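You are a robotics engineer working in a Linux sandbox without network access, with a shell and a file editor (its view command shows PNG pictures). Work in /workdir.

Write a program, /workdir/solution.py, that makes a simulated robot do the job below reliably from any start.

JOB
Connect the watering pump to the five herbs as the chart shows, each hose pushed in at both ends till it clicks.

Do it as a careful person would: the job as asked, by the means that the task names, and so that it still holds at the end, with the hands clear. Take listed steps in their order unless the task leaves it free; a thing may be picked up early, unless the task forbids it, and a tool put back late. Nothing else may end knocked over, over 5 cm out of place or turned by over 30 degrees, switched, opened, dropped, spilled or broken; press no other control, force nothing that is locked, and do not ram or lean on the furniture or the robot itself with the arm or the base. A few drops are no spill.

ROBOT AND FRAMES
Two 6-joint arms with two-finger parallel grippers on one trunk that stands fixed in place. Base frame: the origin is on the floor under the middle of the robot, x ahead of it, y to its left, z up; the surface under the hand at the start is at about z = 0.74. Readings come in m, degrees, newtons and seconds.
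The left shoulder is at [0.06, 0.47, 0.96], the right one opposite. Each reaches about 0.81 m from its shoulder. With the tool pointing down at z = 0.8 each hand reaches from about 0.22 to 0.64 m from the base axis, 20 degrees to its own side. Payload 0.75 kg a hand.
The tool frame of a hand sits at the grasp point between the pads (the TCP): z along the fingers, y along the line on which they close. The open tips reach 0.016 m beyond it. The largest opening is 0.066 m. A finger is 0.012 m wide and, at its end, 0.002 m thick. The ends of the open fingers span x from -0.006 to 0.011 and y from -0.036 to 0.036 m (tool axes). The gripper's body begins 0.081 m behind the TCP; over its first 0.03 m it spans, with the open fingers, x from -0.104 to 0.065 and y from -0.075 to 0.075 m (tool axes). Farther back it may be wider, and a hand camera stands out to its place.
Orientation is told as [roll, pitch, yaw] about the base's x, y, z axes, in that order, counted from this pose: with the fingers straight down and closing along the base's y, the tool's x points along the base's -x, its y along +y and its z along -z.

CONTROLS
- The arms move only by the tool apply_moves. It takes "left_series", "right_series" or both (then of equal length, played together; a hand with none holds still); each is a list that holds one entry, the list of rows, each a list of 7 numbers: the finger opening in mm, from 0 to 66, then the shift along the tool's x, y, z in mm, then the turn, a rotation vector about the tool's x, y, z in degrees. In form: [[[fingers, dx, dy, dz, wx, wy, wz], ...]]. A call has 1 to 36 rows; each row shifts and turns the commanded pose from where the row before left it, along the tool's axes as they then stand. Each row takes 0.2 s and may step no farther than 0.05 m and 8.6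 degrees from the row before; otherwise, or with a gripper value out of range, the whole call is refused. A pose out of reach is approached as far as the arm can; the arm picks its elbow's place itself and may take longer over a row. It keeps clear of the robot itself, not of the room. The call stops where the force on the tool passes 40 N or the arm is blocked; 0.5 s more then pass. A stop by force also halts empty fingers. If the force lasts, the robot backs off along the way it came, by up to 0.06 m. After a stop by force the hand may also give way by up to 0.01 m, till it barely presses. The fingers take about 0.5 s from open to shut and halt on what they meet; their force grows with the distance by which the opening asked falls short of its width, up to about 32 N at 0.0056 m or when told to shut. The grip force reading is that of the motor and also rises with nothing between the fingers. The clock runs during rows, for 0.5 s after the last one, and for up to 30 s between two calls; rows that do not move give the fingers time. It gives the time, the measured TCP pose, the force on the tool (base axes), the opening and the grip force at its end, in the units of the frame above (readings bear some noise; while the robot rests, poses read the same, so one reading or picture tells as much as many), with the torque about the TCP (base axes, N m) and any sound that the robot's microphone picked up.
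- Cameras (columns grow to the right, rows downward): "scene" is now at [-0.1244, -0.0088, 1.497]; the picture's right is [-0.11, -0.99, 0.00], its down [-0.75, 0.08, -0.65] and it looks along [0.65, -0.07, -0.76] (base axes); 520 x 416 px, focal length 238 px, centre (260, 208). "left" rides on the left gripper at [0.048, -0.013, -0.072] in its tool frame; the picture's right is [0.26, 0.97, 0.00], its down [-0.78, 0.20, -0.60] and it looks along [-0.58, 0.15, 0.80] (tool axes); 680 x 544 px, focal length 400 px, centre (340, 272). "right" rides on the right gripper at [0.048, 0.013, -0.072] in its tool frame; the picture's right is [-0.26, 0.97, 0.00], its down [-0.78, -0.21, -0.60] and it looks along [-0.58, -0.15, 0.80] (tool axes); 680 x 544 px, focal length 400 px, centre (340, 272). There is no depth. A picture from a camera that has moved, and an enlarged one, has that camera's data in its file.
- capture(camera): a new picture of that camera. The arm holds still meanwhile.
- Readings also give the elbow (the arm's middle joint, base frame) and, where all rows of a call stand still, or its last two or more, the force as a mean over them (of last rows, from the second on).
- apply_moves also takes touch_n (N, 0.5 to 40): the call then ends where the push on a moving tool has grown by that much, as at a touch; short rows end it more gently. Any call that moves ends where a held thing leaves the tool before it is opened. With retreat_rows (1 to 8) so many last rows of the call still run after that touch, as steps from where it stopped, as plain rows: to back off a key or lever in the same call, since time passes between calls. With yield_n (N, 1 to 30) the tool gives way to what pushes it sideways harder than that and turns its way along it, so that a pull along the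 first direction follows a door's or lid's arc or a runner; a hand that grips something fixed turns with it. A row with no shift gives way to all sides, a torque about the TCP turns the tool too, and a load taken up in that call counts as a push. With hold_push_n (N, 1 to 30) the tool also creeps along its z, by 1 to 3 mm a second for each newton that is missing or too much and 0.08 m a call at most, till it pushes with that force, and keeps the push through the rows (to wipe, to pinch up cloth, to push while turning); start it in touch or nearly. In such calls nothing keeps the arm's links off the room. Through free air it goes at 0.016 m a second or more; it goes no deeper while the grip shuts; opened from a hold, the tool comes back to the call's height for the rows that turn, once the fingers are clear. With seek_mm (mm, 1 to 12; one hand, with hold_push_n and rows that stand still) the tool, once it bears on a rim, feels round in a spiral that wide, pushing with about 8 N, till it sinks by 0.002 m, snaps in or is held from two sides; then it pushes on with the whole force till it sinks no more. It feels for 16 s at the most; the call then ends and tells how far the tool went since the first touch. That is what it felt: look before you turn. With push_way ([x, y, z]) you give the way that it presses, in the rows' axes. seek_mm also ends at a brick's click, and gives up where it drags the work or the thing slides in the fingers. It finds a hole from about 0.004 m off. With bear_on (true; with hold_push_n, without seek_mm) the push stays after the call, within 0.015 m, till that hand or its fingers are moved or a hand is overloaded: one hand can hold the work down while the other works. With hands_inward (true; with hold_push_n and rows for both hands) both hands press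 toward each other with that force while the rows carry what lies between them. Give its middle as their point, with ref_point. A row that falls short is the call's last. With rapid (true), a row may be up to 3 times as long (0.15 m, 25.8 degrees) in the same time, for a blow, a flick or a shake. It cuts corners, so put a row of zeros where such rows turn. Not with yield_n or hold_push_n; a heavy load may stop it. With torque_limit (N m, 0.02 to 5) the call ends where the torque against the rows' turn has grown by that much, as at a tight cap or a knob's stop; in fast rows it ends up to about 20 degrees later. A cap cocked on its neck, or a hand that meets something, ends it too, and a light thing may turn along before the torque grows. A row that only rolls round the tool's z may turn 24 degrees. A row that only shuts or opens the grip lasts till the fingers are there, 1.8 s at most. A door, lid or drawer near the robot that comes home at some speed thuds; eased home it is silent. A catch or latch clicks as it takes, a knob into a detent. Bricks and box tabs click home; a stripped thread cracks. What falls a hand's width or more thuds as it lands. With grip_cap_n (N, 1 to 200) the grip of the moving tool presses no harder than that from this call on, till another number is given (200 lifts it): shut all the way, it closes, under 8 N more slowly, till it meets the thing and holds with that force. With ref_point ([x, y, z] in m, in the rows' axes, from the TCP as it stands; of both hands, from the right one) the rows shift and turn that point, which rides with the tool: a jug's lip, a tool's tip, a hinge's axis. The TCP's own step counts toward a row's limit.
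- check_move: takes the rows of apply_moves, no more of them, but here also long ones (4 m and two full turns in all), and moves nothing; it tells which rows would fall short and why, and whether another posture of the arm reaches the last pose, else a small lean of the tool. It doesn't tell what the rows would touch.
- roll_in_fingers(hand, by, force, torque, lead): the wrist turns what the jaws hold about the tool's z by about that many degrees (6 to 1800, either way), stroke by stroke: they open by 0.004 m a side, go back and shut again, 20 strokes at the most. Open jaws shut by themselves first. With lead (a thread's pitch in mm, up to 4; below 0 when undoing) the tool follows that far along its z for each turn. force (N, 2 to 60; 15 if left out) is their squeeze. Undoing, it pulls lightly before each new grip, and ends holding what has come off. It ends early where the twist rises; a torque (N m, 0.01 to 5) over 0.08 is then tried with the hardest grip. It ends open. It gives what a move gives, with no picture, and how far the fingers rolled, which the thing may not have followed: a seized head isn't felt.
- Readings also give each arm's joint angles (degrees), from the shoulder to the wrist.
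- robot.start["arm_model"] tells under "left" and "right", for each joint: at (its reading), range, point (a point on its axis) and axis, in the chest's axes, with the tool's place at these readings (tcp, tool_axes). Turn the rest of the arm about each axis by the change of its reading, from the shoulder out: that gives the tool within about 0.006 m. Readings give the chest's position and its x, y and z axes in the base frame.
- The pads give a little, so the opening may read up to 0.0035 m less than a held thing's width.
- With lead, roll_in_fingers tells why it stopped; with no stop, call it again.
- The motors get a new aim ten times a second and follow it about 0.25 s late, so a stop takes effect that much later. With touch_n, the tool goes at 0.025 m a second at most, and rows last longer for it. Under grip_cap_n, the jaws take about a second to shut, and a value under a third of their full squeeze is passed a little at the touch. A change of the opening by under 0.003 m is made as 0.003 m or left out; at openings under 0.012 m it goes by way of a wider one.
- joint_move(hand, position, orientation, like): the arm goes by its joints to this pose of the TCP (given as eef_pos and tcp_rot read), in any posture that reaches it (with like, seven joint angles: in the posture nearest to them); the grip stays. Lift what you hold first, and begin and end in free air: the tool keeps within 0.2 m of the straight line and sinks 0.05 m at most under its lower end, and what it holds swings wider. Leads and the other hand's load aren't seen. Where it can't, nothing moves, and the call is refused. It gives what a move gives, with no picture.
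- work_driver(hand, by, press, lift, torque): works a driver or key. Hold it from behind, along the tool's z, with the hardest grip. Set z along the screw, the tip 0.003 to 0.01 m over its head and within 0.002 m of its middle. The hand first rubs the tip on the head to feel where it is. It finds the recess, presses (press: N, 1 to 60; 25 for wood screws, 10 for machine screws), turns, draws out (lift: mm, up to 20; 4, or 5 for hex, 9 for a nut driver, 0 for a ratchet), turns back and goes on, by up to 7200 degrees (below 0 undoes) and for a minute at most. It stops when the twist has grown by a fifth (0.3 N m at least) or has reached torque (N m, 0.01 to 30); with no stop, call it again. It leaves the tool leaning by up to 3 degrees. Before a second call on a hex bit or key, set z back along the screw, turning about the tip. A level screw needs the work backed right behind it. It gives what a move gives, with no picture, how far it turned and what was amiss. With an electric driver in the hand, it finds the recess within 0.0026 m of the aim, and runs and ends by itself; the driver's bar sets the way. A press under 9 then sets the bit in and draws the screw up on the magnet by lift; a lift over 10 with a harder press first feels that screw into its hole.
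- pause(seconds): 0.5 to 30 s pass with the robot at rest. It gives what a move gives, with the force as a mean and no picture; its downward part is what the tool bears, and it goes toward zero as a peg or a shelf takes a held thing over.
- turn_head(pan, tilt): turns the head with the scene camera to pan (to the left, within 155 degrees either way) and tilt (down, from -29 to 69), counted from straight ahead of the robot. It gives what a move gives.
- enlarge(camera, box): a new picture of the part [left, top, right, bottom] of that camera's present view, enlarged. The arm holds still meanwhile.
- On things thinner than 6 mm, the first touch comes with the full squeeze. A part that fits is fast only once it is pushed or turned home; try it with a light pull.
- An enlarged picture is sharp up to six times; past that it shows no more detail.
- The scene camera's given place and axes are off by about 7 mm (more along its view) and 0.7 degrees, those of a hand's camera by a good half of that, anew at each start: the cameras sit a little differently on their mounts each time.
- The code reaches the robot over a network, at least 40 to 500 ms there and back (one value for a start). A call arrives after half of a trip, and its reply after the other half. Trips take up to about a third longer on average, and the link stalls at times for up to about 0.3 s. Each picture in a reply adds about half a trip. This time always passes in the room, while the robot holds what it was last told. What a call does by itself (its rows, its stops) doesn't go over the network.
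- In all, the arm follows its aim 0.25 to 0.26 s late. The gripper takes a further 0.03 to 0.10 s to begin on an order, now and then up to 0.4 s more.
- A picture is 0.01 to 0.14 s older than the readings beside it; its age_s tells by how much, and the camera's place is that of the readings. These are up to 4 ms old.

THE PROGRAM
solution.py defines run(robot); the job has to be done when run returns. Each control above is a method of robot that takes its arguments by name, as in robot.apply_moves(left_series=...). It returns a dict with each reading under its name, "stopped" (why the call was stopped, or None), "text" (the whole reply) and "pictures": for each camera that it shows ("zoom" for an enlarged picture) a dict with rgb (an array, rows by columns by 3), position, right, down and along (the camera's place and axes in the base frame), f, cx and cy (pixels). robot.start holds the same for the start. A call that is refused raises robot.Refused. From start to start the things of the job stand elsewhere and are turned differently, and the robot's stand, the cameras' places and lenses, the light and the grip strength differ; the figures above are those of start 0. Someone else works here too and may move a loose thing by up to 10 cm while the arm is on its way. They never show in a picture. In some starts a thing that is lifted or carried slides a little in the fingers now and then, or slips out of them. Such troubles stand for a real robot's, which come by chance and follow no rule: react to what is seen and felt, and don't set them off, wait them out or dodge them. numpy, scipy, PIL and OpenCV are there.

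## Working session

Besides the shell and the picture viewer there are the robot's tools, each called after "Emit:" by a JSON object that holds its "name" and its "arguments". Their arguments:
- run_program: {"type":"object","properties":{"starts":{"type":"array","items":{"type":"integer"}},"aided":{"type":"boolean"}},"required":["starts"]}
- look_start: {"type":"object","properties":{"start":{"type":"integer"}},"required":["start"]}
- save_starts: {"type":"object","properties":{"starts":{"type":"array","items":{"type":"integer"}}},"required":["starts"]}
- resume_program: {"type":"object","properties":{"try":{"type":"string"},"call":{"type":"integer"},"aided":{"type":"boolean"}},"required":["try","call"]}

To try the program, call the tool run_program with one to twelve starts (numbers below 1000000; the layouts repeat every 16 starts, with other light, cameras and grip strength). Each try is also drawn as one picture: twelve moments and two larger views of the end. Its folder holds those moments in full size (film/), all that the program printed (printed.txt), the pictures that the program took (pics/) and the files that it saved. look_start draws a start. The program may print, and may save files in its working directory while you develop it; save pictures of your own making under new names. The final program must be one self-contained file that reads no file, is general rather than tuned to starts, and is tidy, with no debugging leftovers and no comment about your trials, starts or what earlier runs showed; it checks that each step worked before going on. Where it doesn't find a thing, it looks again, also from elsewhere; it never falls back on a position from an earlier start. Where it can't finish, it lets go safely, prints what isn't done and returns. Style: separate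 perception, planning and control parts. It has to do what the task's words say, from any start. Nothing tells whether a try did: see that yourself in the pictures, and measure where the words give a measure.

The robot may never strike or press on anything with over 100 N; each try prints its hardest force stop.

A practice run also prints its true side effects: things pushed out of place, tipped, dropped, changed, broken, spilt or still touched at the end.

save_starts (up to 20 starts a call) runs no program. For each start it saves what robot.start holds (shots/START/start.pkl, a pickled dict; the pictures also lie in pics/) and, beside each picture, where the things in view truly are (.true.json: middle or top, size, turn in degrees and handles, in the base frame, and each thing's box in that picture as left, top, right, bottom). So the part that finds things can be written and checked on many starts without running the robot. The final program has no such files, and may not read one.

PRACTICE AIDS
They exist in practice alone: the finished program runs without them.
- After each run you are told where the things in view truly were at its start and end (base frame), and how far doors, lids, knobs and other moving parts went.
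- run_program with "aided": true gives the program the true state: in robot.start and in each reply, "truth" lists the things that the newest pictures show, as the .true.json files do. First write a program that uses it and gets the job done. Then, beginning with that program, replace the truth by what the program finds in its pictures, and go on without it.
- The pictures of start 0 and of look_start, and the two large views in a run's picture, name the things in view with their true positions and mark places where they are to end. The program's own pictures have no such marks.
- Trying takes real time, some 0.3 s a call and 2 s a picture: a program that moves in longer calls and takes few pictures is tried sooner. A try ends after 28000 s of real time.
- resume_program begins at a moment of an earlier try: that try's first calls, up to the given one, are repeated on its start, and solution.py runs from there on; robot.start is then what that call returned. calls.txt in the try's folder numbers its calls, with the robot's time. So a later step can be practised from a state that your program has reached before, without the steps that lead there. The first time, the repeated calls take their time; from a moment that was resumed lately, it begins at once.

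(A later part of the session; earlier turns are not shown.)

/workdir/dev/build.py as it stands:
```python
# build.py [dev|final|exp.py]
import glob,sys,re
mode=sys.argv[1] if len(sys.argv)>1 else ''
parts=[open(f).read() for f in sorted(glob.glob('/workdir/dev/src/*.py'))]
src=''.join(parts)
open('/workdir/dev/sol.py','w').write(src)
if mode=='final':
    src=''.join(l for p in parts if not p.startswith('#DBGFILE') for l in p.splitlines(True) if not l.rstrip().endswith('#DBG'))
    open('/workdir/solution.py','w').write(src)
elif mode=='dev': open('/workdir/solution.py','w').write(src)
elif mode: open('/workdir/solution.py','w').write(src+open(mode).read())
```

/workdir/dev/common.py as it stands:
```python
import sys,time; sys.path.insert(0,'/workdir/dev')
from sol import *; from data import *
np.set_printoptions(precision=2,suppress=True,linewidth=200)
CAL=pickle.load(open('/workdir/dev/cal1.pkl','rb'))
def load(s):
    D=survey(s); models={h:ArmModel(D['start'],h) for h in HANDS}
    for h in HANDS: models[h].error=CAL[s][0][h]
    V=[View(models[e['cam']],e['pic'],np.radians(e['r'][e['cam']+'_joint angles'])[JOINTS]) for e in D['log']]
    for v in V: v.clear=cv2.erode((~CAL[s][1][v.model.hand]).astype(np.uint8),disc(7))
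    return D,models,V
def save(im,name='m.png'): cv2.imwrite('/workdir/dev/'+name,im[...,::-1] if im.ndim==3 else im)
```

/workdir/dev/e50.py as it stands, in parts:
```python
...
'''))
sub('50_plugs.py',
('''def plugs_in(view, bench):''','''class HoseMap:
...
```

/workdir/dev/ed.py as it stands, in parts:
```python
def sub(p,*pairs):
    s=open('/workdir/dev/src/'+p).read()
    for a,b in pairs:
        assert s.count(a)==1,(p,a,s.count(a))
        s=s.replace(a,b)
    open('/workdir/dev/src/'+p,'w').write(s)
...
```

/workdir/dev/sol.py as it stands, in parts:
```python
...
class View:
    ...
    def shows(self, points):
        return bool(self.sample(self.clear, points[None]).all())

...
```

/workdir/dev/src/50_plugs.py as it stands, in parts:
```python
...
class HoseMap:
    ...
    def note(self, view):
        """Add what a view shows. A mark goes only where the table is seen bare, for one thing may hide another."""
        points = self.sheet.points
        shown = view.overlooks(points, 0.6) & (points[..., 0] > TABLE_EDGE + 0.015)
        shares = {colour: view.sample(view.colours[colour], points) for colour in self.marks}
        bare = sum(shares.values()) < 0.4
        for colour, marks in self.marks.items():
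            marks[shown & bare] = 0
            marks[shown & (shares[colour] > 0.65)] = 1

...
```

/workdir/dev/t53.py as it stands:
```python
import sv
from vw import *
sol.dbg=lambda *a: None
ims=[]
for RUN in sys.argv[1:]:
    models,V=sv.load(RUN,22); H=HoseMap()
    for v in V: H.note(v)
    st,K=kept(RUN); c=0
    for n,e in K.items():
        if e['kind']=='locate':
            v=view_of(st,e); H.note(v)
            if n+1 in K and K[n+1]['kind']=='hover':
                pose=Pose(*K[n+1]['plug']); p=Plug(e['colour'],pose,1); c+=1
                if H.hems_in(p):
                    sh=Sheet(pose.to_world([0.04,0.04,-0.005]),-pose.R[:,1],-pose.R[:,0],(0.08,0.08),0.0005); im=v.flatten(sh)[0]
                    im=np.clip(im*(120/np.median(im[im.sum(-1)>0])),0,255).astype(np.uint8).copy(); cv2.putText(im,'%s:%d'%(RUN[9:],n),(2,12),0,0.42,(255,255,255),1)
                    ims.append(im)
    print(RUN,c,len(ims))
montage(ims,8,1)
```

```bash
cd /workdir/dev; cat src/70_control.py src/99_dbg.py
```

```text
# ================================================================ control

class Setback(Exception):
    """A step did not work out."""


class Impasse(Setback):
    """A step cannot work out as long as things lie as they do."""


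def pose_of(reading, hand):
    return Pose(np.array(reading[hand + "_eef_pos"], float), tool_rotation(*reading[hand + "_tcp_rot"]))


class Arm:
    """Brings one hand to true poses, in spite of its soft and sticky joints.

    A joint rests below its aim by its `sag`, and stays behind by half its `slack` more, whichever way it goes.
    """
    STIFFNESS = np.array([80.0, 215.0, 215.0, 84.0, 160.0, 9.5])
    USUAL_SLACK = np.radians([0.4, 1.2, 0.8, 0.1, 0.1, 0.1])
    SAG_RANGE, FIRST_JOINT_TORQUE = np.radians(0.5), 8.0

    def __init__(self, robot, model):
        self.robot, self.model, self.hand = robot, model, model.hand
        self.opening, self.bias = WIDE_OPEN, np.zeros(3)
        self.sag = self.unladen_sag = self.way = np.zeros(6)
        self.slack = self.USUAL_SLACK
        self.held, self.clicked = None, False
        self.note(robot.start)
        self.take_command()

    def call(self, control, **arguments):
        """Use one of the robot's controls, and listen for a plug that snaps home or pops out."""
        try:
            reply = getattr(self.robot, control)(**arguments)
        except self.robot.Refused as refusal:
            raise Setback(f"the robot refused: {refusal}") from refusal
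        for sound in re.findall("snap|pop", " ".join(re.findall("heard.*", reply["text"]))):
            self.clicked = sound == "snap"
        odd(control, reply)  #DBG
        return reply

    def note(self, reading):
        self.reading = reading
        angles = np.radians(reading[self.hand + "_joint angles"])[JOINTS]
        self.q = self.model.solve_read(pose_of(reading, self.hand).shifted(self.bias), angles, damping=1e-4)
        self.width = reading[self.hand + "_grip_width"]

    def take_command(self):
        self.command, self.aim = self.model.read_pose(self.q), self.q

    @property
    def pose(self):
        return self.model.true_pose(self.q)

    def rows(self, poses):
        """The rows that lead the command through poses (None stands still), as fine as the robot takes them; and their end."""
        rows, at = [], self.command
        for pose in poses:
            pose = pose or at
            shift = np.round(1000 * at.to_local(pose.p), 1)
            turned = np.round(np.degrees(rotvec(at.R.T @ pose.R)), 2)
            rows.append([1000 * self.opening, *shift.tolist(), *turned.tolist()])
            at = at @ Pose(shift / 1000, turn(np.radians(turned)))
        return rows, at

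    def play(self, aims, rest=0):
        """Send the joints' aim through these postures, then wait some rows."""
        poses = [self.command]
        for aim in aims:
            poses += poses[-1].steps_to(self.model.read_pose(aim), 0.045, np.radians(8))
        poses = poses[1:] + [None] * rest
        for first in range(0, len(poses), 36):
            rows, end = self.rows(poses[first:first + 36])
            self.note(self.call("apply_moves", **{self.hand + "_series": [rows]}))
            if self.reading["stopped"]:
                dbg("STOP", self.hand, self.pose.p * 1000, self.reading[self.hand + "_wrist_force"], self.width)  #DBG
                self.take_command()
                self.sag = np.clip(self.sag, self.unladen_sag - self.SAG_RANGE, self.unladen_sag + self.SAG_RANGE)
                raise Setback(f"the {self.hand} arm stopped: {self.reading['stopped']}")
            self.command, self.aim = end, self.model.solve_read(end, aims[-1] if aims else self.aim)

    @property
    def lag(self):
        return self.sag + self.way * self.slack / 2

    def lever(self):
        return np.linalg.norm(self.model.jacobian(self.q)[:3], axis=0) + 0.03

    def learn_sag(self, before):
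        """Correct the sag by what the joints show that moved or fell behind; small misses are mostly jitter."""
        miss, lever = self.aim - self.q - self.lag, self.lever()
        telling = (self.way * (self.q - before) * lever > 0.0005) | (self.way * miss > 0)
        self.sag = self.sag + telling * miss * np.minimum(1.0, 0.35 + np.abs(miss) * lever / 0.004)

    def measure_slack(self):
        lags, middle = [], self.aim
        for way in (1, -1):
            for degrees in (1.5, 2.0, 2.5):
                self.play([middle + way * np.radians(degrees)], rest=1)
                lags.append(way * (self.aim - self.q))
        dbg("slack", np.round(np.degrees(2 * np.mean(lags, axis=0)), 2).tolist())  #DBG
        self.slack = np.clip(2 * np.mean(lags, axis=0), 0.5 * self.USUAL_SLACK, 2 * self.USUAL_SLACK)

    def can_follow(self, postures):
        """Whether the robot would go through these postures without meeting itself."""
        rows, _ = self.rows(self.model.read_pose(q + self.sag) for q in postures)
        reply = self.call("check_move", **{self.hand + "_series": [rows]})
        dbg("check", reply["text"][:300]) if "every row is in reach" not in reply["text"] else 0  #DBG
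        return "every row is in reach" in reply["text"]

    def follow(self, postures):
        """Travel through postures."""
        before = ([self.q] + postures)[-2]
        self.way = np.sign(postures[-1] - before)
        lags = np.linspace(self.aim - self.q, self.lag, len(postures) + 1)[1:]
        self.play([q + lag for q, lag in zip(postures, lags)])
        lag = self.aim - self.q
        self.sag = np.clip(self.sag, lag - self.slack / 2, lag + self.slack / 2)
        self.learn_sag(np.where(np.abs(postures[-1] - before) > self.slack, before, self.q))
        if self.opening:
            self.unladen_sag = self.sag
        dbg("sag", np.round(np.degrees(self.sag), 2).tolist(), self.opening)  #DBG

    def glide(self, goal, step=0.006):
        """Go straight to a near pose, with each joint aimed past its slack."""
        before = self.q
        wanted = self.model.solve_true(goal, before)
        self.way = np.where(np.abs(wanted - before) * self.lever() > 0.0012, np.sign(wanted - before), self.way)
        self.play([q + self.lag for q in self.model.path(before, wanted, step)], rest=1)
        self.learn_sag(before)

    def settle(self, goal, within, rounds=4):
        for _ in range(rounds):
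            self.glide(goal)
            dbg("  settle", self.pose.to_local(goal.p) * 1000)  #DBG
            if np.linalg.norm(self.pose.p - goal.p) < within:
                break

    def press(self, goal, force, point):
        """Aim at a pose, and so far past it that a force acts at a point.

        What would overload the first joint is taken off it by pressing a little to one side as well.
        """
        wanted = self.model.solve_true(goal, self.q)
        torques, sideways = (self.model.jacobian(wanted).T @ np.r_[f, np.cross(point - goal.p, f)] for f in (force, LEFT))
        excess = torques[0] - np.clip(torques[0], -self.FIRST_JOINT_TORQUE, self.FIRST_JOINT_TORQUE)
        torques -= excess / sideways[0] * sideways
        self.play(list(np.linspace(self.aim, wanted + self.lag + torques / self.STIFFNESS, 4)[1:]))

    def relax(self):
        """Stop pressing on what the hand touches."""
        for _ in range(2):
            self.play([(self.aim + self.q + self.sag) / 2, self.q + self.sag], rest=1)

    def grip(self, opening):
        self.opening = opening
        self.play([], rest=4)

    def look(self):
        picture = self.call("capture", camera=self.hand)
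        view = View(self.model, picture["pictures"][self.hand], self.q, self.width)
        view.truth = picture.get("truth")  #DBG
        self.bias = self.model.read_pose(view.q).p - pose_of(self.reading, self.hand).p
        self.q = view.q
        return view
#DBGFILE


import pickle
np.set_printoptions(precision=1, suppress=True, linewidth=200)
LOG = []
KEPT = [0]


def dbg(*a):
    if not LOG:
        LOG.append(open("out.txt", "w"))
    print(*a, file=LOG[0], flush=True)


def held_text(pose):
    a = pose.R[:, 0]
    return "x %.1f z %.1f tilt %.1f" % (pose.p[0] * 1000, pose.p[2] * 1000, np.degrees(np.arctan2(a[2], -a[0])))


def true_plug(view, colour, near):
    L = [t for t in getattr(view, "truth", None) or [] if t["name"] == colour + " plug"]
    tag = " #%d" % KEPT[0]
    if not L:
        return tag
    t = min(L, key=lambda t: np.linalg.norm(np.array(t["centre"]) - near))
    return "| truth-est %s tilt %s" % ((np.array(t["centre"]) - near) * 1000, t.get("tilt")) + tag


def keep(kind, view, **more):
    KEPT[0] += 1
    more = {k: (v.p, v.R) if isinstance(v, Pose) else v for k, v in more.items()}
    with open("views.pkl", "ab") as f:
        pickle.dump(dict(n=KEPT[0], kind=kind, hand=view.model.hand, q=view.q, f=view.f, centre=view.centre, error=view.model.error,
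                         rgb=cv2.imencode(".jpg", view.rgb, [cv2.IMWRITE_JPEG_QUALITY, 98, cv2.IMWRITE_JPEG_SAMPLING_FACTOR, cv2.IMWRITE_JPEG_SAMPLING_FACTOR_444])[1],
                         camera=(view.camera.p, view.camera.R), tool=(view.tool.p, view.tool.R), width=view.opening, truth=getattr(view, "truth", None), **more), f)


def odd(control, reply):
    if control == "check_move":
        return
    for line in reply["text"].splitlines():
        if line.startswith("heard"):
            dbg("SOUND", reply.get("time"), line)
        elif not line.startswith(("time", "left", "right", "chest", "head pan", "stops so far", "stopped in")) and control == "apply_moves":
            dbg("ODD", reply.get("time"), line[:300])
```

```bash
cd /workdir/dev; sed -n 1,290p src/80_job.py
```

```text
# ================================================================ the job

# Places and orientations of the left hand; the right hand takes their mirror images.
PARKED = ((0.30, 0.42, 1.02), (0, 0, 0))
SURVEY = (((0.30, 0.10, 0.98), (0, 0, -15)), ((0.28, 0.05, 0.90), (-10, -20, 10)),
          ((0.28, 0.22, 0.90), (15, -20, -20)), ((0.28, 0.27, 0.89), (0, -25, 10)),
          ((0.30, 0.25, 0.90), (0, -10, 90)), ((0.30, 0.15, 0.95), (0, 10, 50)),
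          ((0.36, 0.12, 0.98), (0, 30, 0)), ((0.36, 0.38, 0.98), (0, 30, 0)),
          ((0.30, 0.47, 0.96), (0, -10, 0)), ((0.28, 0.43, 0.90), (0, -20, 0)),
          ((0.30, 0.36, 0.98), (0, 0, 0)))
SURVEY_SHIFTS = ((0, 0, 0), (0, 0.06, 0.02), (0.02, -0.03, 0.03))
REACHING_OUT = ((0.36, 0.12, 0.92), (0, -20, 0))

# Ways to look at a place: the distance, the slopes from the camera's axis, and the hand's orientations to choose from.
AT_TABLE = (0.26, (0, -0.12), ((0, 20, 0), (0, 10, 40), (0, 10, -40), (0, 0, 0), (0, 0, 80), (0, 0, -80), (0, -15, 0)))
AT_FRONT = (0.24, (0, -0.25), ((0, -15, 0), (0, -15, 25), (0, -15, -25), (0, -30, 0), (0, 0, 0)))
AT_CHART = ((0.58, (0.15, -0.33), grid([0], (-45, -38, -52), (0, 15, -15))),
            (0.58, (0.05, 0.1), grid([0], (-24, -17, -31), (0, 15, -15))))
# Where to look for the chart behind the pump: so far to the left of its middle outlet.
CHART_SIDES = (0.0, -0.08, 0.08, -0.18, 0.18, 0.0)

APPROACH_GAPS, LOOKING_GAPS = (STANDOFF, 0.025, 0.016, 0.010, 0.006, 0.003), (STANDOFF, 0.016)
ENTRY_OFFSETS_MM = ((0, 0), (0, 0), (0, 1.2), (0, -1.2), (1.4, 0), (-1.4, 0))
PUSH_FORCES = (5, 11, 16, 20, 23, 26, 29)
SECOND_PUSH_FORCES = PUSH_FORCES + (32, 35)
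# Where to take a plug, along it and below its axis: at first, and after each further setback in a row.
GRIP_VARIANTS = ((0, 0.0055), (0.003, 0.004), (-0.004, 0.003))
STEPS_IN_A_ROUND, ROUNDS, TIME_LIMIT = 7, 4, 6000
TIME_LIMIT = 1700  #DBG


def mirrored(hand, place, orientation):
    side = SIDE[hand]
    return Pose(np.multiply(place, [1, side, 1]), tool_rotation(*np.multiply(orientation, [side, 1, side])))


class Job:
    def __init__(self, robot):
        self.models = {hand: ArmModel(robot.start, hand) for hand in HANDS}
        self.arms = {hand: Arm(robot, self.models[hand]) for hand in HANDS}
        self.bench = Bench([], [])
        self.parked, self.visited, self.put_by, self.freed = set(), set(), set(), set()
        self.rounds, self.blocked, self.missed = Counter(), [], []

    @property
    def time(self):
        return max(arm.reading["time"] for arm in self.arms.values())

    # ------------------------------------------------------------ moving about

    def travel(self, arm, goal, step=0.035):
        way = route(arm.model, self.bench, arm.q, goal, arm.width, step)
        if way is None:
            raise Setback(f"the {arm.hand} hand cannot reach there")
        self.parked.discard(arm.hand)
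        arm.follow(way)

    def park(self, hand):
        if hand not in self.parked:
            self.travel(self.arms[hand], mirrored(hand, *PARKED))
            self.parked.add(hand)

    def use(self, hand):
        """The arm of this hand, with the other one out of its way."""
        self.park(OTHER[hand])
        return self.arms[hand]

    def withdraw(self, arm):
        """Draw the fingers back along themselves."""
        start = arm.pose
        arm.glide(start.moved([0, 0, -0.012]))
        arm.glide(start.moved([0, 0, -0.07]), step=0.015)

    # ------------------------------------------------------------ looking

    def views_of(self, place, way, count=1):
        """Look at a place from so many sides, one after the other."""
        hands = HANDS if place[1] > 0 else HANDS[::-1]
        tools = ((hand, tool) for hand in hands for tool in viewpoints(self.models[hand], self.bench, place, *way))
        for hand, tool in itertools.islice(tools, count):
            arm = self.use(hand)
            arm.opening = WIDE_OPEN
            self.travel(arm, tool)
            yield arm.look()

    def sweep(self, arm, shift):
        """Take pictures all over one hand's half of the table, and feel how slack its joints are."""
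        views = []
        for place, orientation in SURVEY:
            tool = mirrored(arm.hand, np.add(place, shift), orientation)
            if arm.model.posture(tool) is not None:
                self.travel(arm, tool)
                views.append(arm.look())
        self.travel(arm, mirrored(arm.hand, *REACHING_OUT))
        arm.measure_slack()
        return views

    def survey(self):
        """Look all over the table, calibrate the arms and find the sockets and plugs; gives the views."""
        calibration, views = Calibration(self.models), []
        for shift in SURVEY_SHIFTS:
            for hand in HANDS:
                own = self.sweep(self.use(hand), shift)
                calibration.add_fingers(own)
                for view in own:
                    calibration.add_grain(view)
                views += own
            miss = calibration.solve()
            self.bench = Bench(*find_sockets(views))
            dbg("calibration %.2f" % (miss * 1000), "sockets", len(self.bench.outlets), len(self.bench.herbs))  #DBG
            if miss < 0.0012 and len(self.bench.outlets) == len(self.bench.herbs) == len(HOSE_COLOURS):
                for view in views:
                    self.bench.scan(view)
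                return views
        raise Setback("the pump and the five herbs are not in sight")

    def study_chart(self, views):
        """Read the chart, and the signs over the sockets that it refers to."""
        bench, charts = self.bench, []
        for count, side in enumerate(CHART_SIDES):
            signs = {**read_numbers(bench.outlets, views), **read_labels(bench.herbs, views)}
            for socket, sign in signs.items():
                if len(sign) <= count // 2:
                    views += self.views_of(socket.pose.p + LABEL_RISE * UP, AT_FRONT, count // 2 + 1)
            numbers, labels = read_numbers(bench.outlets, views), read_labels(bench.herbs, views)
            for way in AT_CHART:
                charts += self.views_of(bench.outlets[2].pose.to_world([0.3, side, 0.09]), way)
                [keep("chart", view) for view in charts[-1:]]  #DBG
                bench.chart = read_chart(charts, numbers, labels)
                if bench.chart:
                    dbg("chart", len(charts), {c: (bench.outlets.index(a), bench.herbs.index(b)) for c, (a, b) in bench.chart.items()})  #DBG
                    return
        raise Setback("the chart cannot be read")

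    def locate(self, colour, socket):
        """Look for the loose plug that is to go into a socket."""
        for count, place in enumerate(search_places(self.bench, colour, socket)):
            for view in self.views_of(place, AT_TABLE, 1 + self.rounds[socket] if count else 3):
                seen = self.bench.scan(view)
                keep("locate", view, colour=colour)  #DBG
                dbg("locate", colour, place * 1000, [(p.colour[:3], *(p.pose.p[:2] * 1000).astype(int).tolist(), round(p.quality, 2)) for p in seen])  #DBG
                wanted = self.bench.plug_for(colour, socket)
                fresh = [plug for plug in self.bench.loose if plug.colour == colour and plug in seen]
                if wanted in fresh or (fresh and count > 4):
                    return wanted if wanted in fresh else fresh[0]
        raise Impasse(f"no loose {colour} plug is in sight")

    def depth_in(self, colour, socket, views):
        """How deep a plug of this colour sits in a socket, or None; looks anew unless earlier views show it home."""
        around = socket.plug_pose(SEATED_DEPTH).to_world(np.vstack([BODY, CONE]))
        depths = []
        for view in itertools.chain(views[-1:], self.views_of(around.mean(axis=0), AT_FRONT, 3)):
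            views.append(view)
            keep("socket", view, colour=colour, socket=socket.pose)  #DBG
            depth = depth_in_socket(view, colour, socket) if view.shows(around) else None
            if depth is not None:
                depths.append(depth)
                if depth > SEATED_DEPTH - 0.002:
                    break
        return max(depths, default=None)

    def check_hold(self, arm):
        """Look how the plug now sits in the fingers; gives the view."""
        view = arm.look()
        seen = fit_held_plug(view, arm.held.colour, arm.held.pose)
        keep("held", view, colour=seen.colour, held=seen.pose)  #DBG
        dbg("held", held_text(seen.pose), "q %.2f" % seen.quality, "w", arm.width, true_plug(view, seen.colour, (view.tool @ seen.pose).p))  #DBG
        if arm.width < 1.4 * BODY_R or seen.quality < 0.1:
            raise Setback(f"the {seen.colour} plug is not between the fingers")
        arm.held = seen
        return view

    # ------------------------------------------------------------ handling plugs

    def feasible(self, options, plug):
        """The first of the grasps that was not blocked before and that the robot can reach, or None."""
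        for _, grasp in options[:40]:
            tool = grasp.tool(plug.pose)
            if any(hand == grasp.hand and tool.near(other, 0.01, np.radians(7)) for hand, other in self.blocked):
                continue
            arm = self.use(grasp.hand)
            if abs(arm.width - grasp.opening) > 0.003:
                arm.grip(grasp.opening)
            above, down = arm.model.posture(tool.moved(HOVER)), arm.model.posture(tool)
            beyond = arm.model.solve_true(tool.shifted([-0.004, 0, -0.003]), down)
            if arm.can_follow(arm.model.path(arm.q, above, 0.1)[-30:] + [down, beyond]):
                return grasp
        return None

    def descend(self, arm, tool, back):
        """Go down along the fingers till they are so far back from a pose, and note it if they cannot."""
        goal = tool.moved([0, 0, -back])
        try:
            arm.glide(tool.moved([0, 0, -max(back, 0.003)]), step=0.015)
            if not back:
                arm.settle(goal, within=0.0018, rounds=3)
                dbg("down", arm.pose.to_local(goal.p) * 1000)  #DBG
            if np.abs(arm.pose.to_local(goal.p)).max() > 0.0045 + back:
                raise Setback(f"the {arm.hand} hand does not get down there")
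        except Setback:
            self.blocked.append((arm.hand, tool))
            raise

    def hover(self, grasp, plug):
        """Bring a hand over a plug, ready for a grasp; gives the arm."""
        arm = self.use(grasp.hand)
        arm.opening = grasp.opening
        self.travel(arm, grasp.tool(plug.pose).moved(HOVER))
        return arm

    def straddle(self, grasp, plug):
        """Lower the open fingers round a plug, looking at it on the way; gives the arm."""
        arm = self.hover(grasp, plug)
        for back in (0.024, 0.009):
            view = arm.look()
            pose = refit_plug(view, plug)
            keep("hover", view, colour=plug.colour, plug=plug.pose)  #DBG
            dbg("pick sees", pose and (pose.p - plug.pose.p) * 1000, true_plug(view, plug.colour, (pose or plug.pose).p))  #DBG
            if pose is None:
                raise Setback(f"the {plug.colour} plug does not lie where it lay")
            plug.pose = pose
            self.descend(arm, grasp.tool(plug.pose), back)
        self.descend(arm, grasp.tool(plug.pose), 0.0)
        return arm

    def grab(self, grasp, plug):
        """Close the fingers on a plug; gives the arm."""
        arm = self.straddle(grasp, plug)
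        if grasp.roll_deg:
            arm.grip(NEAR_OPENING)
            arm.glide(grasp.tool(plug.pose, 2 * BODY_R))
        arm.grip(0.0)
        place = arm.pose.to_local(plug.pose.p) * [1, 0, 1]
        dbg("grip", arm.width, held_text(Pose(place, grasp.held(plug.pose).R)))  #DBG
        if not grasp.fits(arm.width):
            keep("badgrip", arm.look(), colour=plug.colour)  #DBG
            raise Setback(f"the fingers did not close on the {plug.colour} plug alone")
        arm.held, arm.clicked = Plug(plug.colour, Pose(place, grasp.held(plug.pose).R), 1.0), False
        return arm

    def release(self, arm):
        arm.held = None
        arm.grip(max(RELEASE_OPENING, arm.width + 0.008) if arm.opening == 0 else arm.opening)
        self.withdraw(arm)

    def below(self, arm):
        """The held plug as it would lie on the table right under the hand."""
        pose = arm.pose @ arm.held.pose
        return Plug(arm.held.colour, lying([*pose.p[:2], TABLE_Z + BODY_R], yaw_of(pose.R[:, 0])), 1.0)

    def lay_down(self, arm, socket, onward):
        """Lay the held plug where it is easy to take on to its socket, or else straight below."""
        tool = resting_place(self.models, self.bench, arm.hand, arm.q, arm.held.pose, self.below(arm), socket, onward)
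        if tool is not None:
            self.travel(arm, tool.shifted(0.06 * UP), step=0.025)
        self.set_down(arm, tool)

    def set_down(self, arm, tool=None):
        """Lower the held plug, to a pose of the tool or straight down, and let go."""
        tool = tool or arm.pose.shifted(self.below(arm).pose.p + 0.005 * UP - (arm.pose @ arm.held.pose).p)
        arm.glide(tool.shifted(0.006 * UP), step=0.012)
        arm.glide(tool)
        self.bench.note([self.below(arm)])
        dbg("laid", (arm.pose @ arm.held.pose).p * 1000)  #DBG
        self.release(arm)

    def tip(self, arm, socket):
        """Where the held plug's tip is, in the axes of a socket."""
        return socket.pose.to_local((arm.pose @ arm.held.pose).to_world(TIP_END * AHEAD))

    def in_hole(self, arm, socket):
        tip = self.tip(arm, socket)
        return arm.clicked or (tip[0] > 0.004 and np.linalg.norm(tip[1:]) < 0.006)

    def line_up(self, arm, socket, roll, offset, rays):
        """Bring the held plug's tip just before a socket; gives the socket as aimed at."""
        middle = fuse_sights(socket.pose.p, rays)
        for gap in APPROACH_GAPS + (0.002, 0.002):
            target = Socket(Pose(middle, socket.pose.R).moved(offset))
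            arm.glide(approach(arm.model, target, arm.held.pose, roll, -gap), step=0.012)
            dbg("  glide", self.tip(arm, target) * 1000)  #DBG
            if gap in LOOKING_GAPS:
                view = self.check_hold(arm)
                if not fit_to_push(arm.held.pose):
                    raise Setback(f"the {arm.held.colour} plug has shifted in the fingers")
                sight = sight_socket(view, Pose(middle, socket.pose.R), beside_plug(view, arm.held.pose))
                if sight is not None:
                    rays.append((view.camera.p, unit(sight - view.camera.p)))
```

```bash
cd /workdir/dev; sed -n 290,540p src/80_job.py
```

```text
                    rays.append((view.camera.p, unit(sight - view.camera.p)))
                    middle = fuse_sights(socket.pose.p, rays)
                dbg("sight", None if sight is None else socket.pose.to_local(sight) * 1000, "fused", socket.pose.to_local(middle) * 1000)  #DBG
            if gap <= APPROACH_GAPS[-1] and np.linalg.norm(self.tip(arm, target)[1:]) < 0.0011:
                break
        return target

    def enter(self, arm, target, roll):
        """Feed the plug's tip into the hole; tells whether it went in rather than met the rim."""
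        for depth, force in ((0.001, 0), (0.003, 3), (0.005, 7)):
            arm.press(approach(arm.model, target, arm.held.pose, roll, depth), force * target.pose.R[:, 0], target.pose.p)
            tip = self.tip(arm, target)
            dbg("  enter", tip * 1000, arm.reading[arm.hand + "_wrist_force"])  #DBG
            if np.linalg.norm(tip[1:]) > 0.003:
                return arm.clicked
        return arm.clicked or tip[0] > 0.0025

    def push_home(self, arm, target, forces):
        """Push harder and harder till the plug clicks, and let go."""
        inward = target.pose.R[:, 0]
        home = arm.pose.shifted((SEATED_DEPTH - self.tip(arm, target)[0]) * inward)
        for force in forces:
            if arm.clicked:
                break
            arm.press(home, force * inward, target.pose.p)
            dbg("  push", force, self.tip(arm, target) * 1000, arm.reading[arm.hand + "_wrist_force"])  #DBG
        arm.relax()
        dbg("  relaxed", self.tip(arm, target) * 1000, arm.reading[arm.hand + "_wrist_force"])  #DBG
        self.release(arm)

    def insert(self, arm, socket, roll):
        """Carry the held plug to a socket and push it in."""
        self.travel(arm, approach(arm.model, socket, arm.held.pose, roll, -STANDOFF).shifted(0.045 * UP), step=0.025)
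        rays = []
        for offset in ENTRY_OFFSETS_MM:
            target = self.line_up(arm, socket, roll, np.r_[0, offset] / 1000, rays)
            self.visited.add(socket)
            if self.enter(arm, target, roll):
                return self.push_home(arm, target, PUSH_FORCES)
            dbg("RIM")  #DBG
            arm.relax()
            arm.glide(arm.pose.shifted(-0.012 * socket.pose.R[:, 0]))
        raise Setback(f"the {arm.held.colour} plug does not go in")

    def push_again(self, colour, socket, depth):
        """Take hold of a plug that hangs in its socket and push it home."""
        plug = Plug(colour, socket.plug_pose(depth), 1.0)
        grasp = self.feasible(direct_grasps(self.models, self.bench, plug, socket), plug)
        if grasp is None:
            raise Impasse(f"the {colour} plug in the socket cannot be reached")
        arm = self.grab(grasp, plug)
        self.check_hold(arm)
        self.push_home(arm, socket, SECOND_PUSH_FORCES)

    def choose_grasp(self, plug, socket):
        """How to take a loose plug. One that lies along another hose is first freed from it."""
        kinds = [partial(direct_grasps, socket=socket), rough_grasps]
        if socket not in self.freed and self.bench.hoses.hems_in(plug):
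            dbg("HEMMED")  #DBG
            self.freed.add(socket)
            kinds.insert(0, lengthwise_grasps)
        for kind in kinds:
            grasp = self.feasible(kind(self.models, self.bench, plug), plug)
            if grasp is not None:
                return grasp
        dbg("PLAN", plug.colour, socket.pose.p * 1000, plug.pose.p * 1000, grasp, "t", self.time)  #DBG
        raise Impasse(f"the {plug.colour} plug cannot be reached")

    def pick_up(self, plug, socket, variant):
        """Lift the loose plug that is to go into a socket; gives the arm."""
        grasp = self.choose_grasp(plug, socket)
        dbg("PLAN", plug.colour, socket.pose.p * 1000, plug.pose.p * 1000, grasp, "t", self.time)  #DBG
        if not grasp.lengthwise:
            grasp.along, grasp.depth = GRIP_VARIANTS[variant]
        arm = self.grab(grasp, plug)
        self.bench.loose.remove(plug)
        self.withdraw(arm)
        if not grasp.lengthwise:
            self.check_hold(arm)
        return arm

    def fetch(self, colour, socket, variant):
        """Take a loose plug to its socket and push it in, or else take it to a better place."""
        arm = self.pick_up(self.locate(colour, socket), socket, variant)
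        cost, roll = best_roll(arm.model, self.bench, socket, arm.held.pose)
        dbg("roll %.0f cost %.1f" % (np.degrees(roll), cost))  #DBG
        if np.isfinite(cost) and fit_to_push(arm.held.pose):
            self.insert(arm, socket, roll)
        else:
            self.lay_down(arm, socket, onward=0.8)

    def drag_hose(self, grasp, piece, end):
        arm = self.hover(grasp, piece)
        for back in (0.024, 0.009, 0.0):
            self.descend(arm, grasp.tool(piece.pose), back)
        arm.grip(4 * HOSE_R)
        arm.glide(grasp.tool(piece.pose, 2 * HOSE_R))
        arm.grip(0.0)
        dbg("pinch", arm.width)  #DBG
        if not 0.5 * HOSE_R < arm.width < 2.6 * HOSE_R:
            self.missed.append(piece.pose.p)
            raise Setback(f"the fingers did not close on the {piece.colour} hose alone")
        start, shift = arm.pose, tug_shift(self.bench, piece, end)
        for way in (0.015 * UP, shift + 0.015 * UP, shift + 0.004 * UP):
            arm.glide(start.shifted(way), step=0.012)
        self.release(arm)

    def draw_out(self, colour, socket):
        """Draw a plug that cannot be taken as it lies toward the open table, by its hose."""
        end = likely_place(self.bench, colour, socket)
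        for place in search_places(self.bench, colour, socket)[:9]:
            for view in self.views_of(place, AT_TABLE, 2):
                keep("tug", view, colour=colour)  #DBG
                for piece in pieces_to_tug(self.bench, hose_pieces(view, colour, self.bench.floor), end, self.missed):
                    grasp = self.feasible(hose_grasps(self.models, self.bench, piece), piece)
                    if grasp is not None:
                        dbg("TUG", colour, end * 1000, piece.pose.p * 1000, tug_shift(self.bench, piece, end) * 1000, grasp, self.time)  #DBG
                        return self.drag_hose(grasp, piece, end)
        raise Setback(f"the {colour} hose cannot be reached")

    def free_hand(self, arm, socket, at_once):
        """Bring a hand back to free air, empty. A plug that is in its socket stays there; another is laid down."""
        snagged = arm.reading["stopped"]
        if not at_once:
            arm.relax()
        if arm.held and arm.width > BODY_R and not (at_once or self.in_hole(arm, socket)):
            back = max(0.0, 0.07 - self.bench.front_gap(arm.pose.p))
            arm.glide(arm.pose.shifted(-back * socket.pose.R[:, 0]), step=0.01)
            if snagged:
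                self.set_down(arm)
            else:
                self.lay_down(arm, socket, onward=0.0)
        elif arm.pose.p[2] < FRONT_TOP or arm.opening < BODY_R:
            if arm.held and not self.in_hole(arm, socket):
                self.bench.note([self.below(arm)])
            self.release(arm)

    def recover(self, socket):
        for hand in set(HANDS) - self.parked:
            for at_once in (False, False, True, True):
                try:
                    self.free_hand(self.arms[hand], socket, at_once)
                    break
                except Setback as setback:
                    print(f"While backing away: {setback}.")
                    dbg("BACKING", setback)  #DBG

    # ------------------------------------------------------------ the whole job

    def plug_in(self, colour, socket, variant):
        """Take the next step toward getting a plug home in a socket."""
        depth = self.depth_in(colour, socket, []) if socket in self.visited else None
        if depth is not None:
            return self.push_again(colour, socket, depth)
        self.visited.discard(socket)
        self.fetch(colour, socket, variant)

    def put_aside(self, wanted, colour, socket, variant):
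        """Lay the plug for a socket on the open table if it is in the way of an end that is wanted first."""
        plug = self.locate(colour, socket)
        if self.bench.in_the_way(plug, *wanted):
            self.lay_down(self.pick_up(plug, socket, variant), socket, onward=0.0)
        self.put_by.add(socket)

    def persist(self, step, colour, socket, done):
        """Repeat a step with the plug for a socket till it is done; if the plug cannot be taken, draw it out."""
        setbacks = 0
        for _ in range(STEPS_IN_A_ROUND):
            for arm in self.arms.values():
                arm.clicked = False
            try:
                if setbacks < len(GRIP_VARIANTS):
                    step(colour, socket, setbacks)
                else:
                    self.draw_out(colour, socket)
                setbacks = 0
            except Setback as setback:
                print(f"Setback: {setback}.")
                dbg("SETBACK", setback)  #DBG
                self.recover(socket)
                setbacks = len(GRIP_VARIANTS) if isinstance(setback, Impasse) else (setbacks + 1) % (len(GRIP_VARIANTS) + 1)
            if done():
                return True
        return False

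    def make_room(self, *wanted):
        """Put aside the plugs that would be hard to take once a hose is joined to a socket."""
        for place in places_at_risk(self.bench, *wanted):
            for view in self.views_of(place, AT_TABLE):
                self.bench.scan(view)
        for colour, socket in self.bench.open_ends():
            if socket not in self.put_by and self.bench.in_the_way(self.bench.plug_for(colour, socket), *wanted):
                dbg("ASIDE", colour, self.bench.plug_for(colour, socket).pose.p * 1000)  #DBG
                self.persist(partial(self.put_aside, wanted), colour, socket, lambda: socket in self.put_by)
                self.put_by.add(socket)

    def connect(self, colour, socket):
        """Try for a while to get a plug of this colour home in a socket."""
        self.make_room(colour, socket)
        if self.persist(self.plug_in, colour, socket,
                        lambda: socket in self.visited and any(arm.clicked for arm in self.arms.values())):
            self.bench.seated[socket] = colour
            dbg("DONE", colour, "t", self.time)  #DBG
        else:
            self.rounds[socket] += 1

    def inspect(self):
        """Look whether the plugs that clicked are all still home."""
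        views = []
        for socket in sorted(self.bench.seated, key=lambda socket: -socket.pose.p[1]):
            depth = self.depth_in(self.bench.seated[socket], socket, views)
            if depth is None or depth < SEATED_DEPTH - 0.004:
                print(f"The {self.bench.seated.pop(socket)} plug has come out of its socket.")
                self.rounds[socket] += 1
                dbg("CAME OUT")  #DBG

    def pending(self):
        """The open ends that are worth another try; one that keeps failing lets the others go first."""
        ends = [end for end in next_ends(self.bench) if self.rounds[end[1]] < ROUNDS and self.time < TIME_LIMIT]
        return sorted(ends, key=lambda end: self.rounds[end[1]])

    def connect_all(self):
        self.study_chart(self.survey())
        while self.pending():
            self.connect(*self.pending()[0])
            if not self.pending():
                self.inspect()

    def report(self):
        bench = self.bench
        for colour, socket in bench.open_ends():
            where = f"outlet {bench.outlets.index(socket) + 1}" if socket in bench.outlets else "its herb"
            print(f"Not done: the {colour} hose is not clicked into {where}.")
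        if not bench.open_ends():
            print("All five hoses are connected." if bench.chart else "Not done: no hose is connected.")

    def run(self):
        for step in (self.connect_all, *(partial(self.park, hand) for hand in HANDS)):
            try:
                step()
            except Setback as setback:
                print(f"Giving up a step: {setback}.")
                dbg("GIVING UP", setback)  #DBG
        self.report()
        dbg("END", self.time, len(self.bench.open_ends()))  #DBG


def run(robot):
    Job(robot).run()
```

```bash
cd /workdir/dev; cat ed.py; cat sv.py | head -40; cat vw.py; ls /workdir; ls /workdir/runs 2>/dev/null | tail -40
```

```text
def sub(p,*pairs):
    s=open('/workdir/dev/src/'+p).read()
    for a,b in pairs:
        assert s.count(a)==1,(p,a,s.count(a))
        s=s.replace(a,b)
    open('/workdir/dev/src/'+p,'w').write(s)
def cut(p,first,last,new):
    s=open('/workdir/dev/src/'+p).read(); i=s.index(first); j=s.index(last,i) if last else len(s)
    open('/workdir/dev/src/'+p,'w').write(s[:i]+new+s[j:])
# replay of the survey of a run: sv.load(run, n) -> models, views
import sys,os,json,glob,pickle,time; sys.path.insert(0,'/workdir/dev')
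from sol import *
import sol
sol.dbg=lambda *a:None
def pics(run):
    out=[]
    for f in sorted(glob.glob(f'/workdir/runs/{run}/pics/*.png'),key=lambda f:int(os.path.basename(f).split('_')[0])):
        n,cam=os.path.basename(f)[:-4].split('_')[:2]
        if int(n)==0: continue
        out.append((int(n),cam,f))
    return out
def picture(f):
    p=json.load(open(f[:-4]+'.json')); p['rgb']=cv2.imread(f)[...,::-1].copy(); return p
def load(run,count=18):
    s=int(run.split('start')[1]); f=f'/workdir/shots/{s}/start.pkl'
    start=pickle.load(open(f if os.path.exists(f) else f'/workdir/shots/{s%16}/start.pkl','rb'))
    models={h:ArmModel(start,h) for h in HANDS}
    V=[]
    for n,cam,f in pics(run)[:count]:
        p=picture(f); m=models[cam]; c=camera_pose(p); R=c.R@m.mount.R.T; t=Pose(c.p-R@m.mount.p,R)
        m.EASY_REACH=0.7; m.MOST_TWIST=9; seed=m.posture(t); del m.EASY_REACH, m.MOST_TWIST
        v=View(m,p,seed if seed is not None else m.home); v.n=n; V.append(v)
    cal=Calibration(models); cache=f'/workdir/dev/cache/{run}_{count}.pkl'; os.makedirs('/workdir/dev/cache',exist_ok=True)
    k=9 if count%9==0 else 11
    for i in range(0,len(V),k): cal.add_fingers(V[i:i+k])
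    if os.path.exists(cache):
        E=pickle.load(open(cache,'rb'))
        for h in HANDS: models[h].error=E[h]
        for v in V: v.place()
    else:
        for v in V: cal.add_grain(v)
        cal.solve(); pickle.dump({h:models[h].error for h in HANDS},open(cache,'wb'))
    return models,V
def save(im,name='m.png'): cv2.imwrite('/workdir/dev/'+name,im[...,::-1] if im.ndim==3 else im)
from common import *
import sol
sol.dbg=lambda *a: print('   ',*a)
def kept(run):
    d=glob.glob(f'/workdir/runs/{run}')[0]; s=int(d.split('start')[1])
    st=pickle.load(open(f'/workdir/shots/{s%16}/start.pkl','rb'))
    out={}
    with open(d+'/views.pkl','rb') as f:
        while True:
            try: e=pickle.load(f)
            except EOFError: break
            out[e['n']]=e
    return st,out
def view_of(st,e):
    m=ArmModel(st,e['hand']); m.error=e['error']
    if 'mount' in e: m.mount=Pose(*e['mount'])
    v=View.__new__(View); v.model=m; v.rgb=cv2.imdecode(e['rgb'],1); v.f=e['f']; v.centre=e['centre']; v.q=e['q']; v.opening=e['width']; v.place(); v.truth=e['truth']
    if 'camera' in e: v.camera=Pose(*e['camera']); v.tool=Pose(*e['tool'])
    return v
def montage(ims,cols,scale,name='m.png'):
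    ims=[cv2.resize(i,None,fx=scale,fy=scale,interpolation=cv2.INTER_AREA) for i in ims]
    while len(ims)%cols: ims.append(np.zeros_like(ims[0]))
    save(np.vstack([np.hstack(ims[i:i+cols]) for i in range(0,len(ims),cols)]),name)
def upright(v,text=''):
    im=np.ascontiguousarray(v.rgb[::-1,::-1]); cv2.putText(im,text,(5,530),0,0.9,(255,255,255),2); return im
if __name__=='__main__':
    st,K=kept(sys.argv[1]); sel=sys.argv[4:]
    E=[e for n,e in K.items() if str(n) in sel or e['kind'] in sel]
    montage([upright(view_of(st,e),'%d %s %s'%(e['n'],e['kind'],e.get('colour',''))) for e in E[:24]],int(sys.argv[2]),float(sys.argv[3]))
dev
pics
runs
shots
solution.py
start0
025_start13
025_start15
025_start3
025_start8
026_start15
027_start15
028_start15
029_start15
030_start10
030_start12
030_start13
030_start14
030_start15
030_start3
030_start8
030_start9
031_start10
031_start12
031_start13
031_start15
032_start17
032_start24
032_start26
032_start27
032_start28
032_start29
032_start30
032_start31
034_start1602
034_start1603
034_start1604
034_start1605
034_start1606
034_start1607
034_start1608
034_start1609
034_start1612
034_start1615
034_start24
034_start31
```

```bash
cd /workdir/dev; python - <<'E'
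from ed import *
sub('50_plugs.py',('''        """Add what a view shows. A mark goes only where the table is seen bare, for one thing may hide another."""
''','''        """Add what a view shows. A coloured mark goes only where the table is seen bare, for one thing may hide another."""
'''),('''            marks[shown & bare] = 0
''','''            marks[shown & (bare | (colour == "black"))] = 0
'''))
E
python build.py; time python t53.py 034_start1615 034_start31 034_start24 034_start1602 034_start1603 034_start1604 034_start1605 034_start1606 034_start1607 032_start31
```

```text
034_start1615 17 1
034_start31 20 5
034_start24 18 8
034_start1602 11 8
034_start1603 13 8
034_start1604 15 8
034_start1605 12 10
034_start1606 11 10
034_start1607 13 11
032_start31 39 14
real	1m16.418s
user	1m21.181s
sys	0m5.173s
```

View /workdir/dev/m.png

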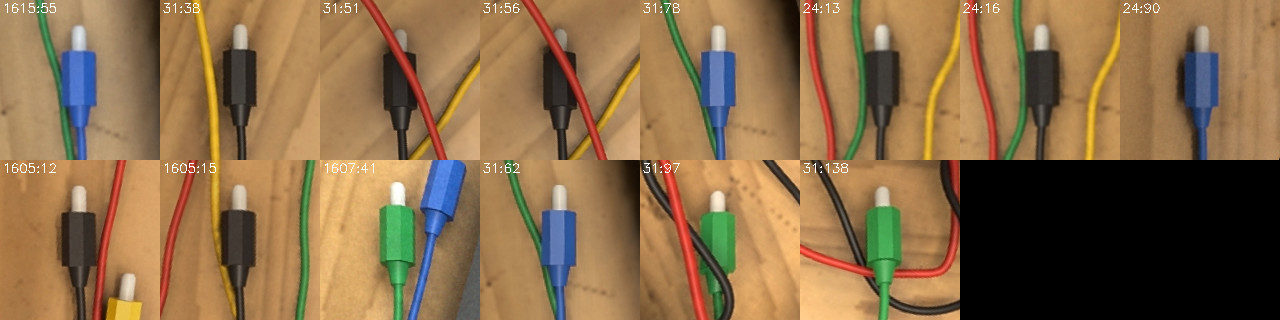

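```bash
cd /workdir/dev; cp -r src src_bak5; python build.py dev; free -m; df -h /workdir | tail -1
```

```text
               total        used        free      shared  buff/cache   available
Mem:            3984         363        3069          13         783        3621
Swap:              0           0           0
/dev/vda        252G  6.8G   75G   9% /
```

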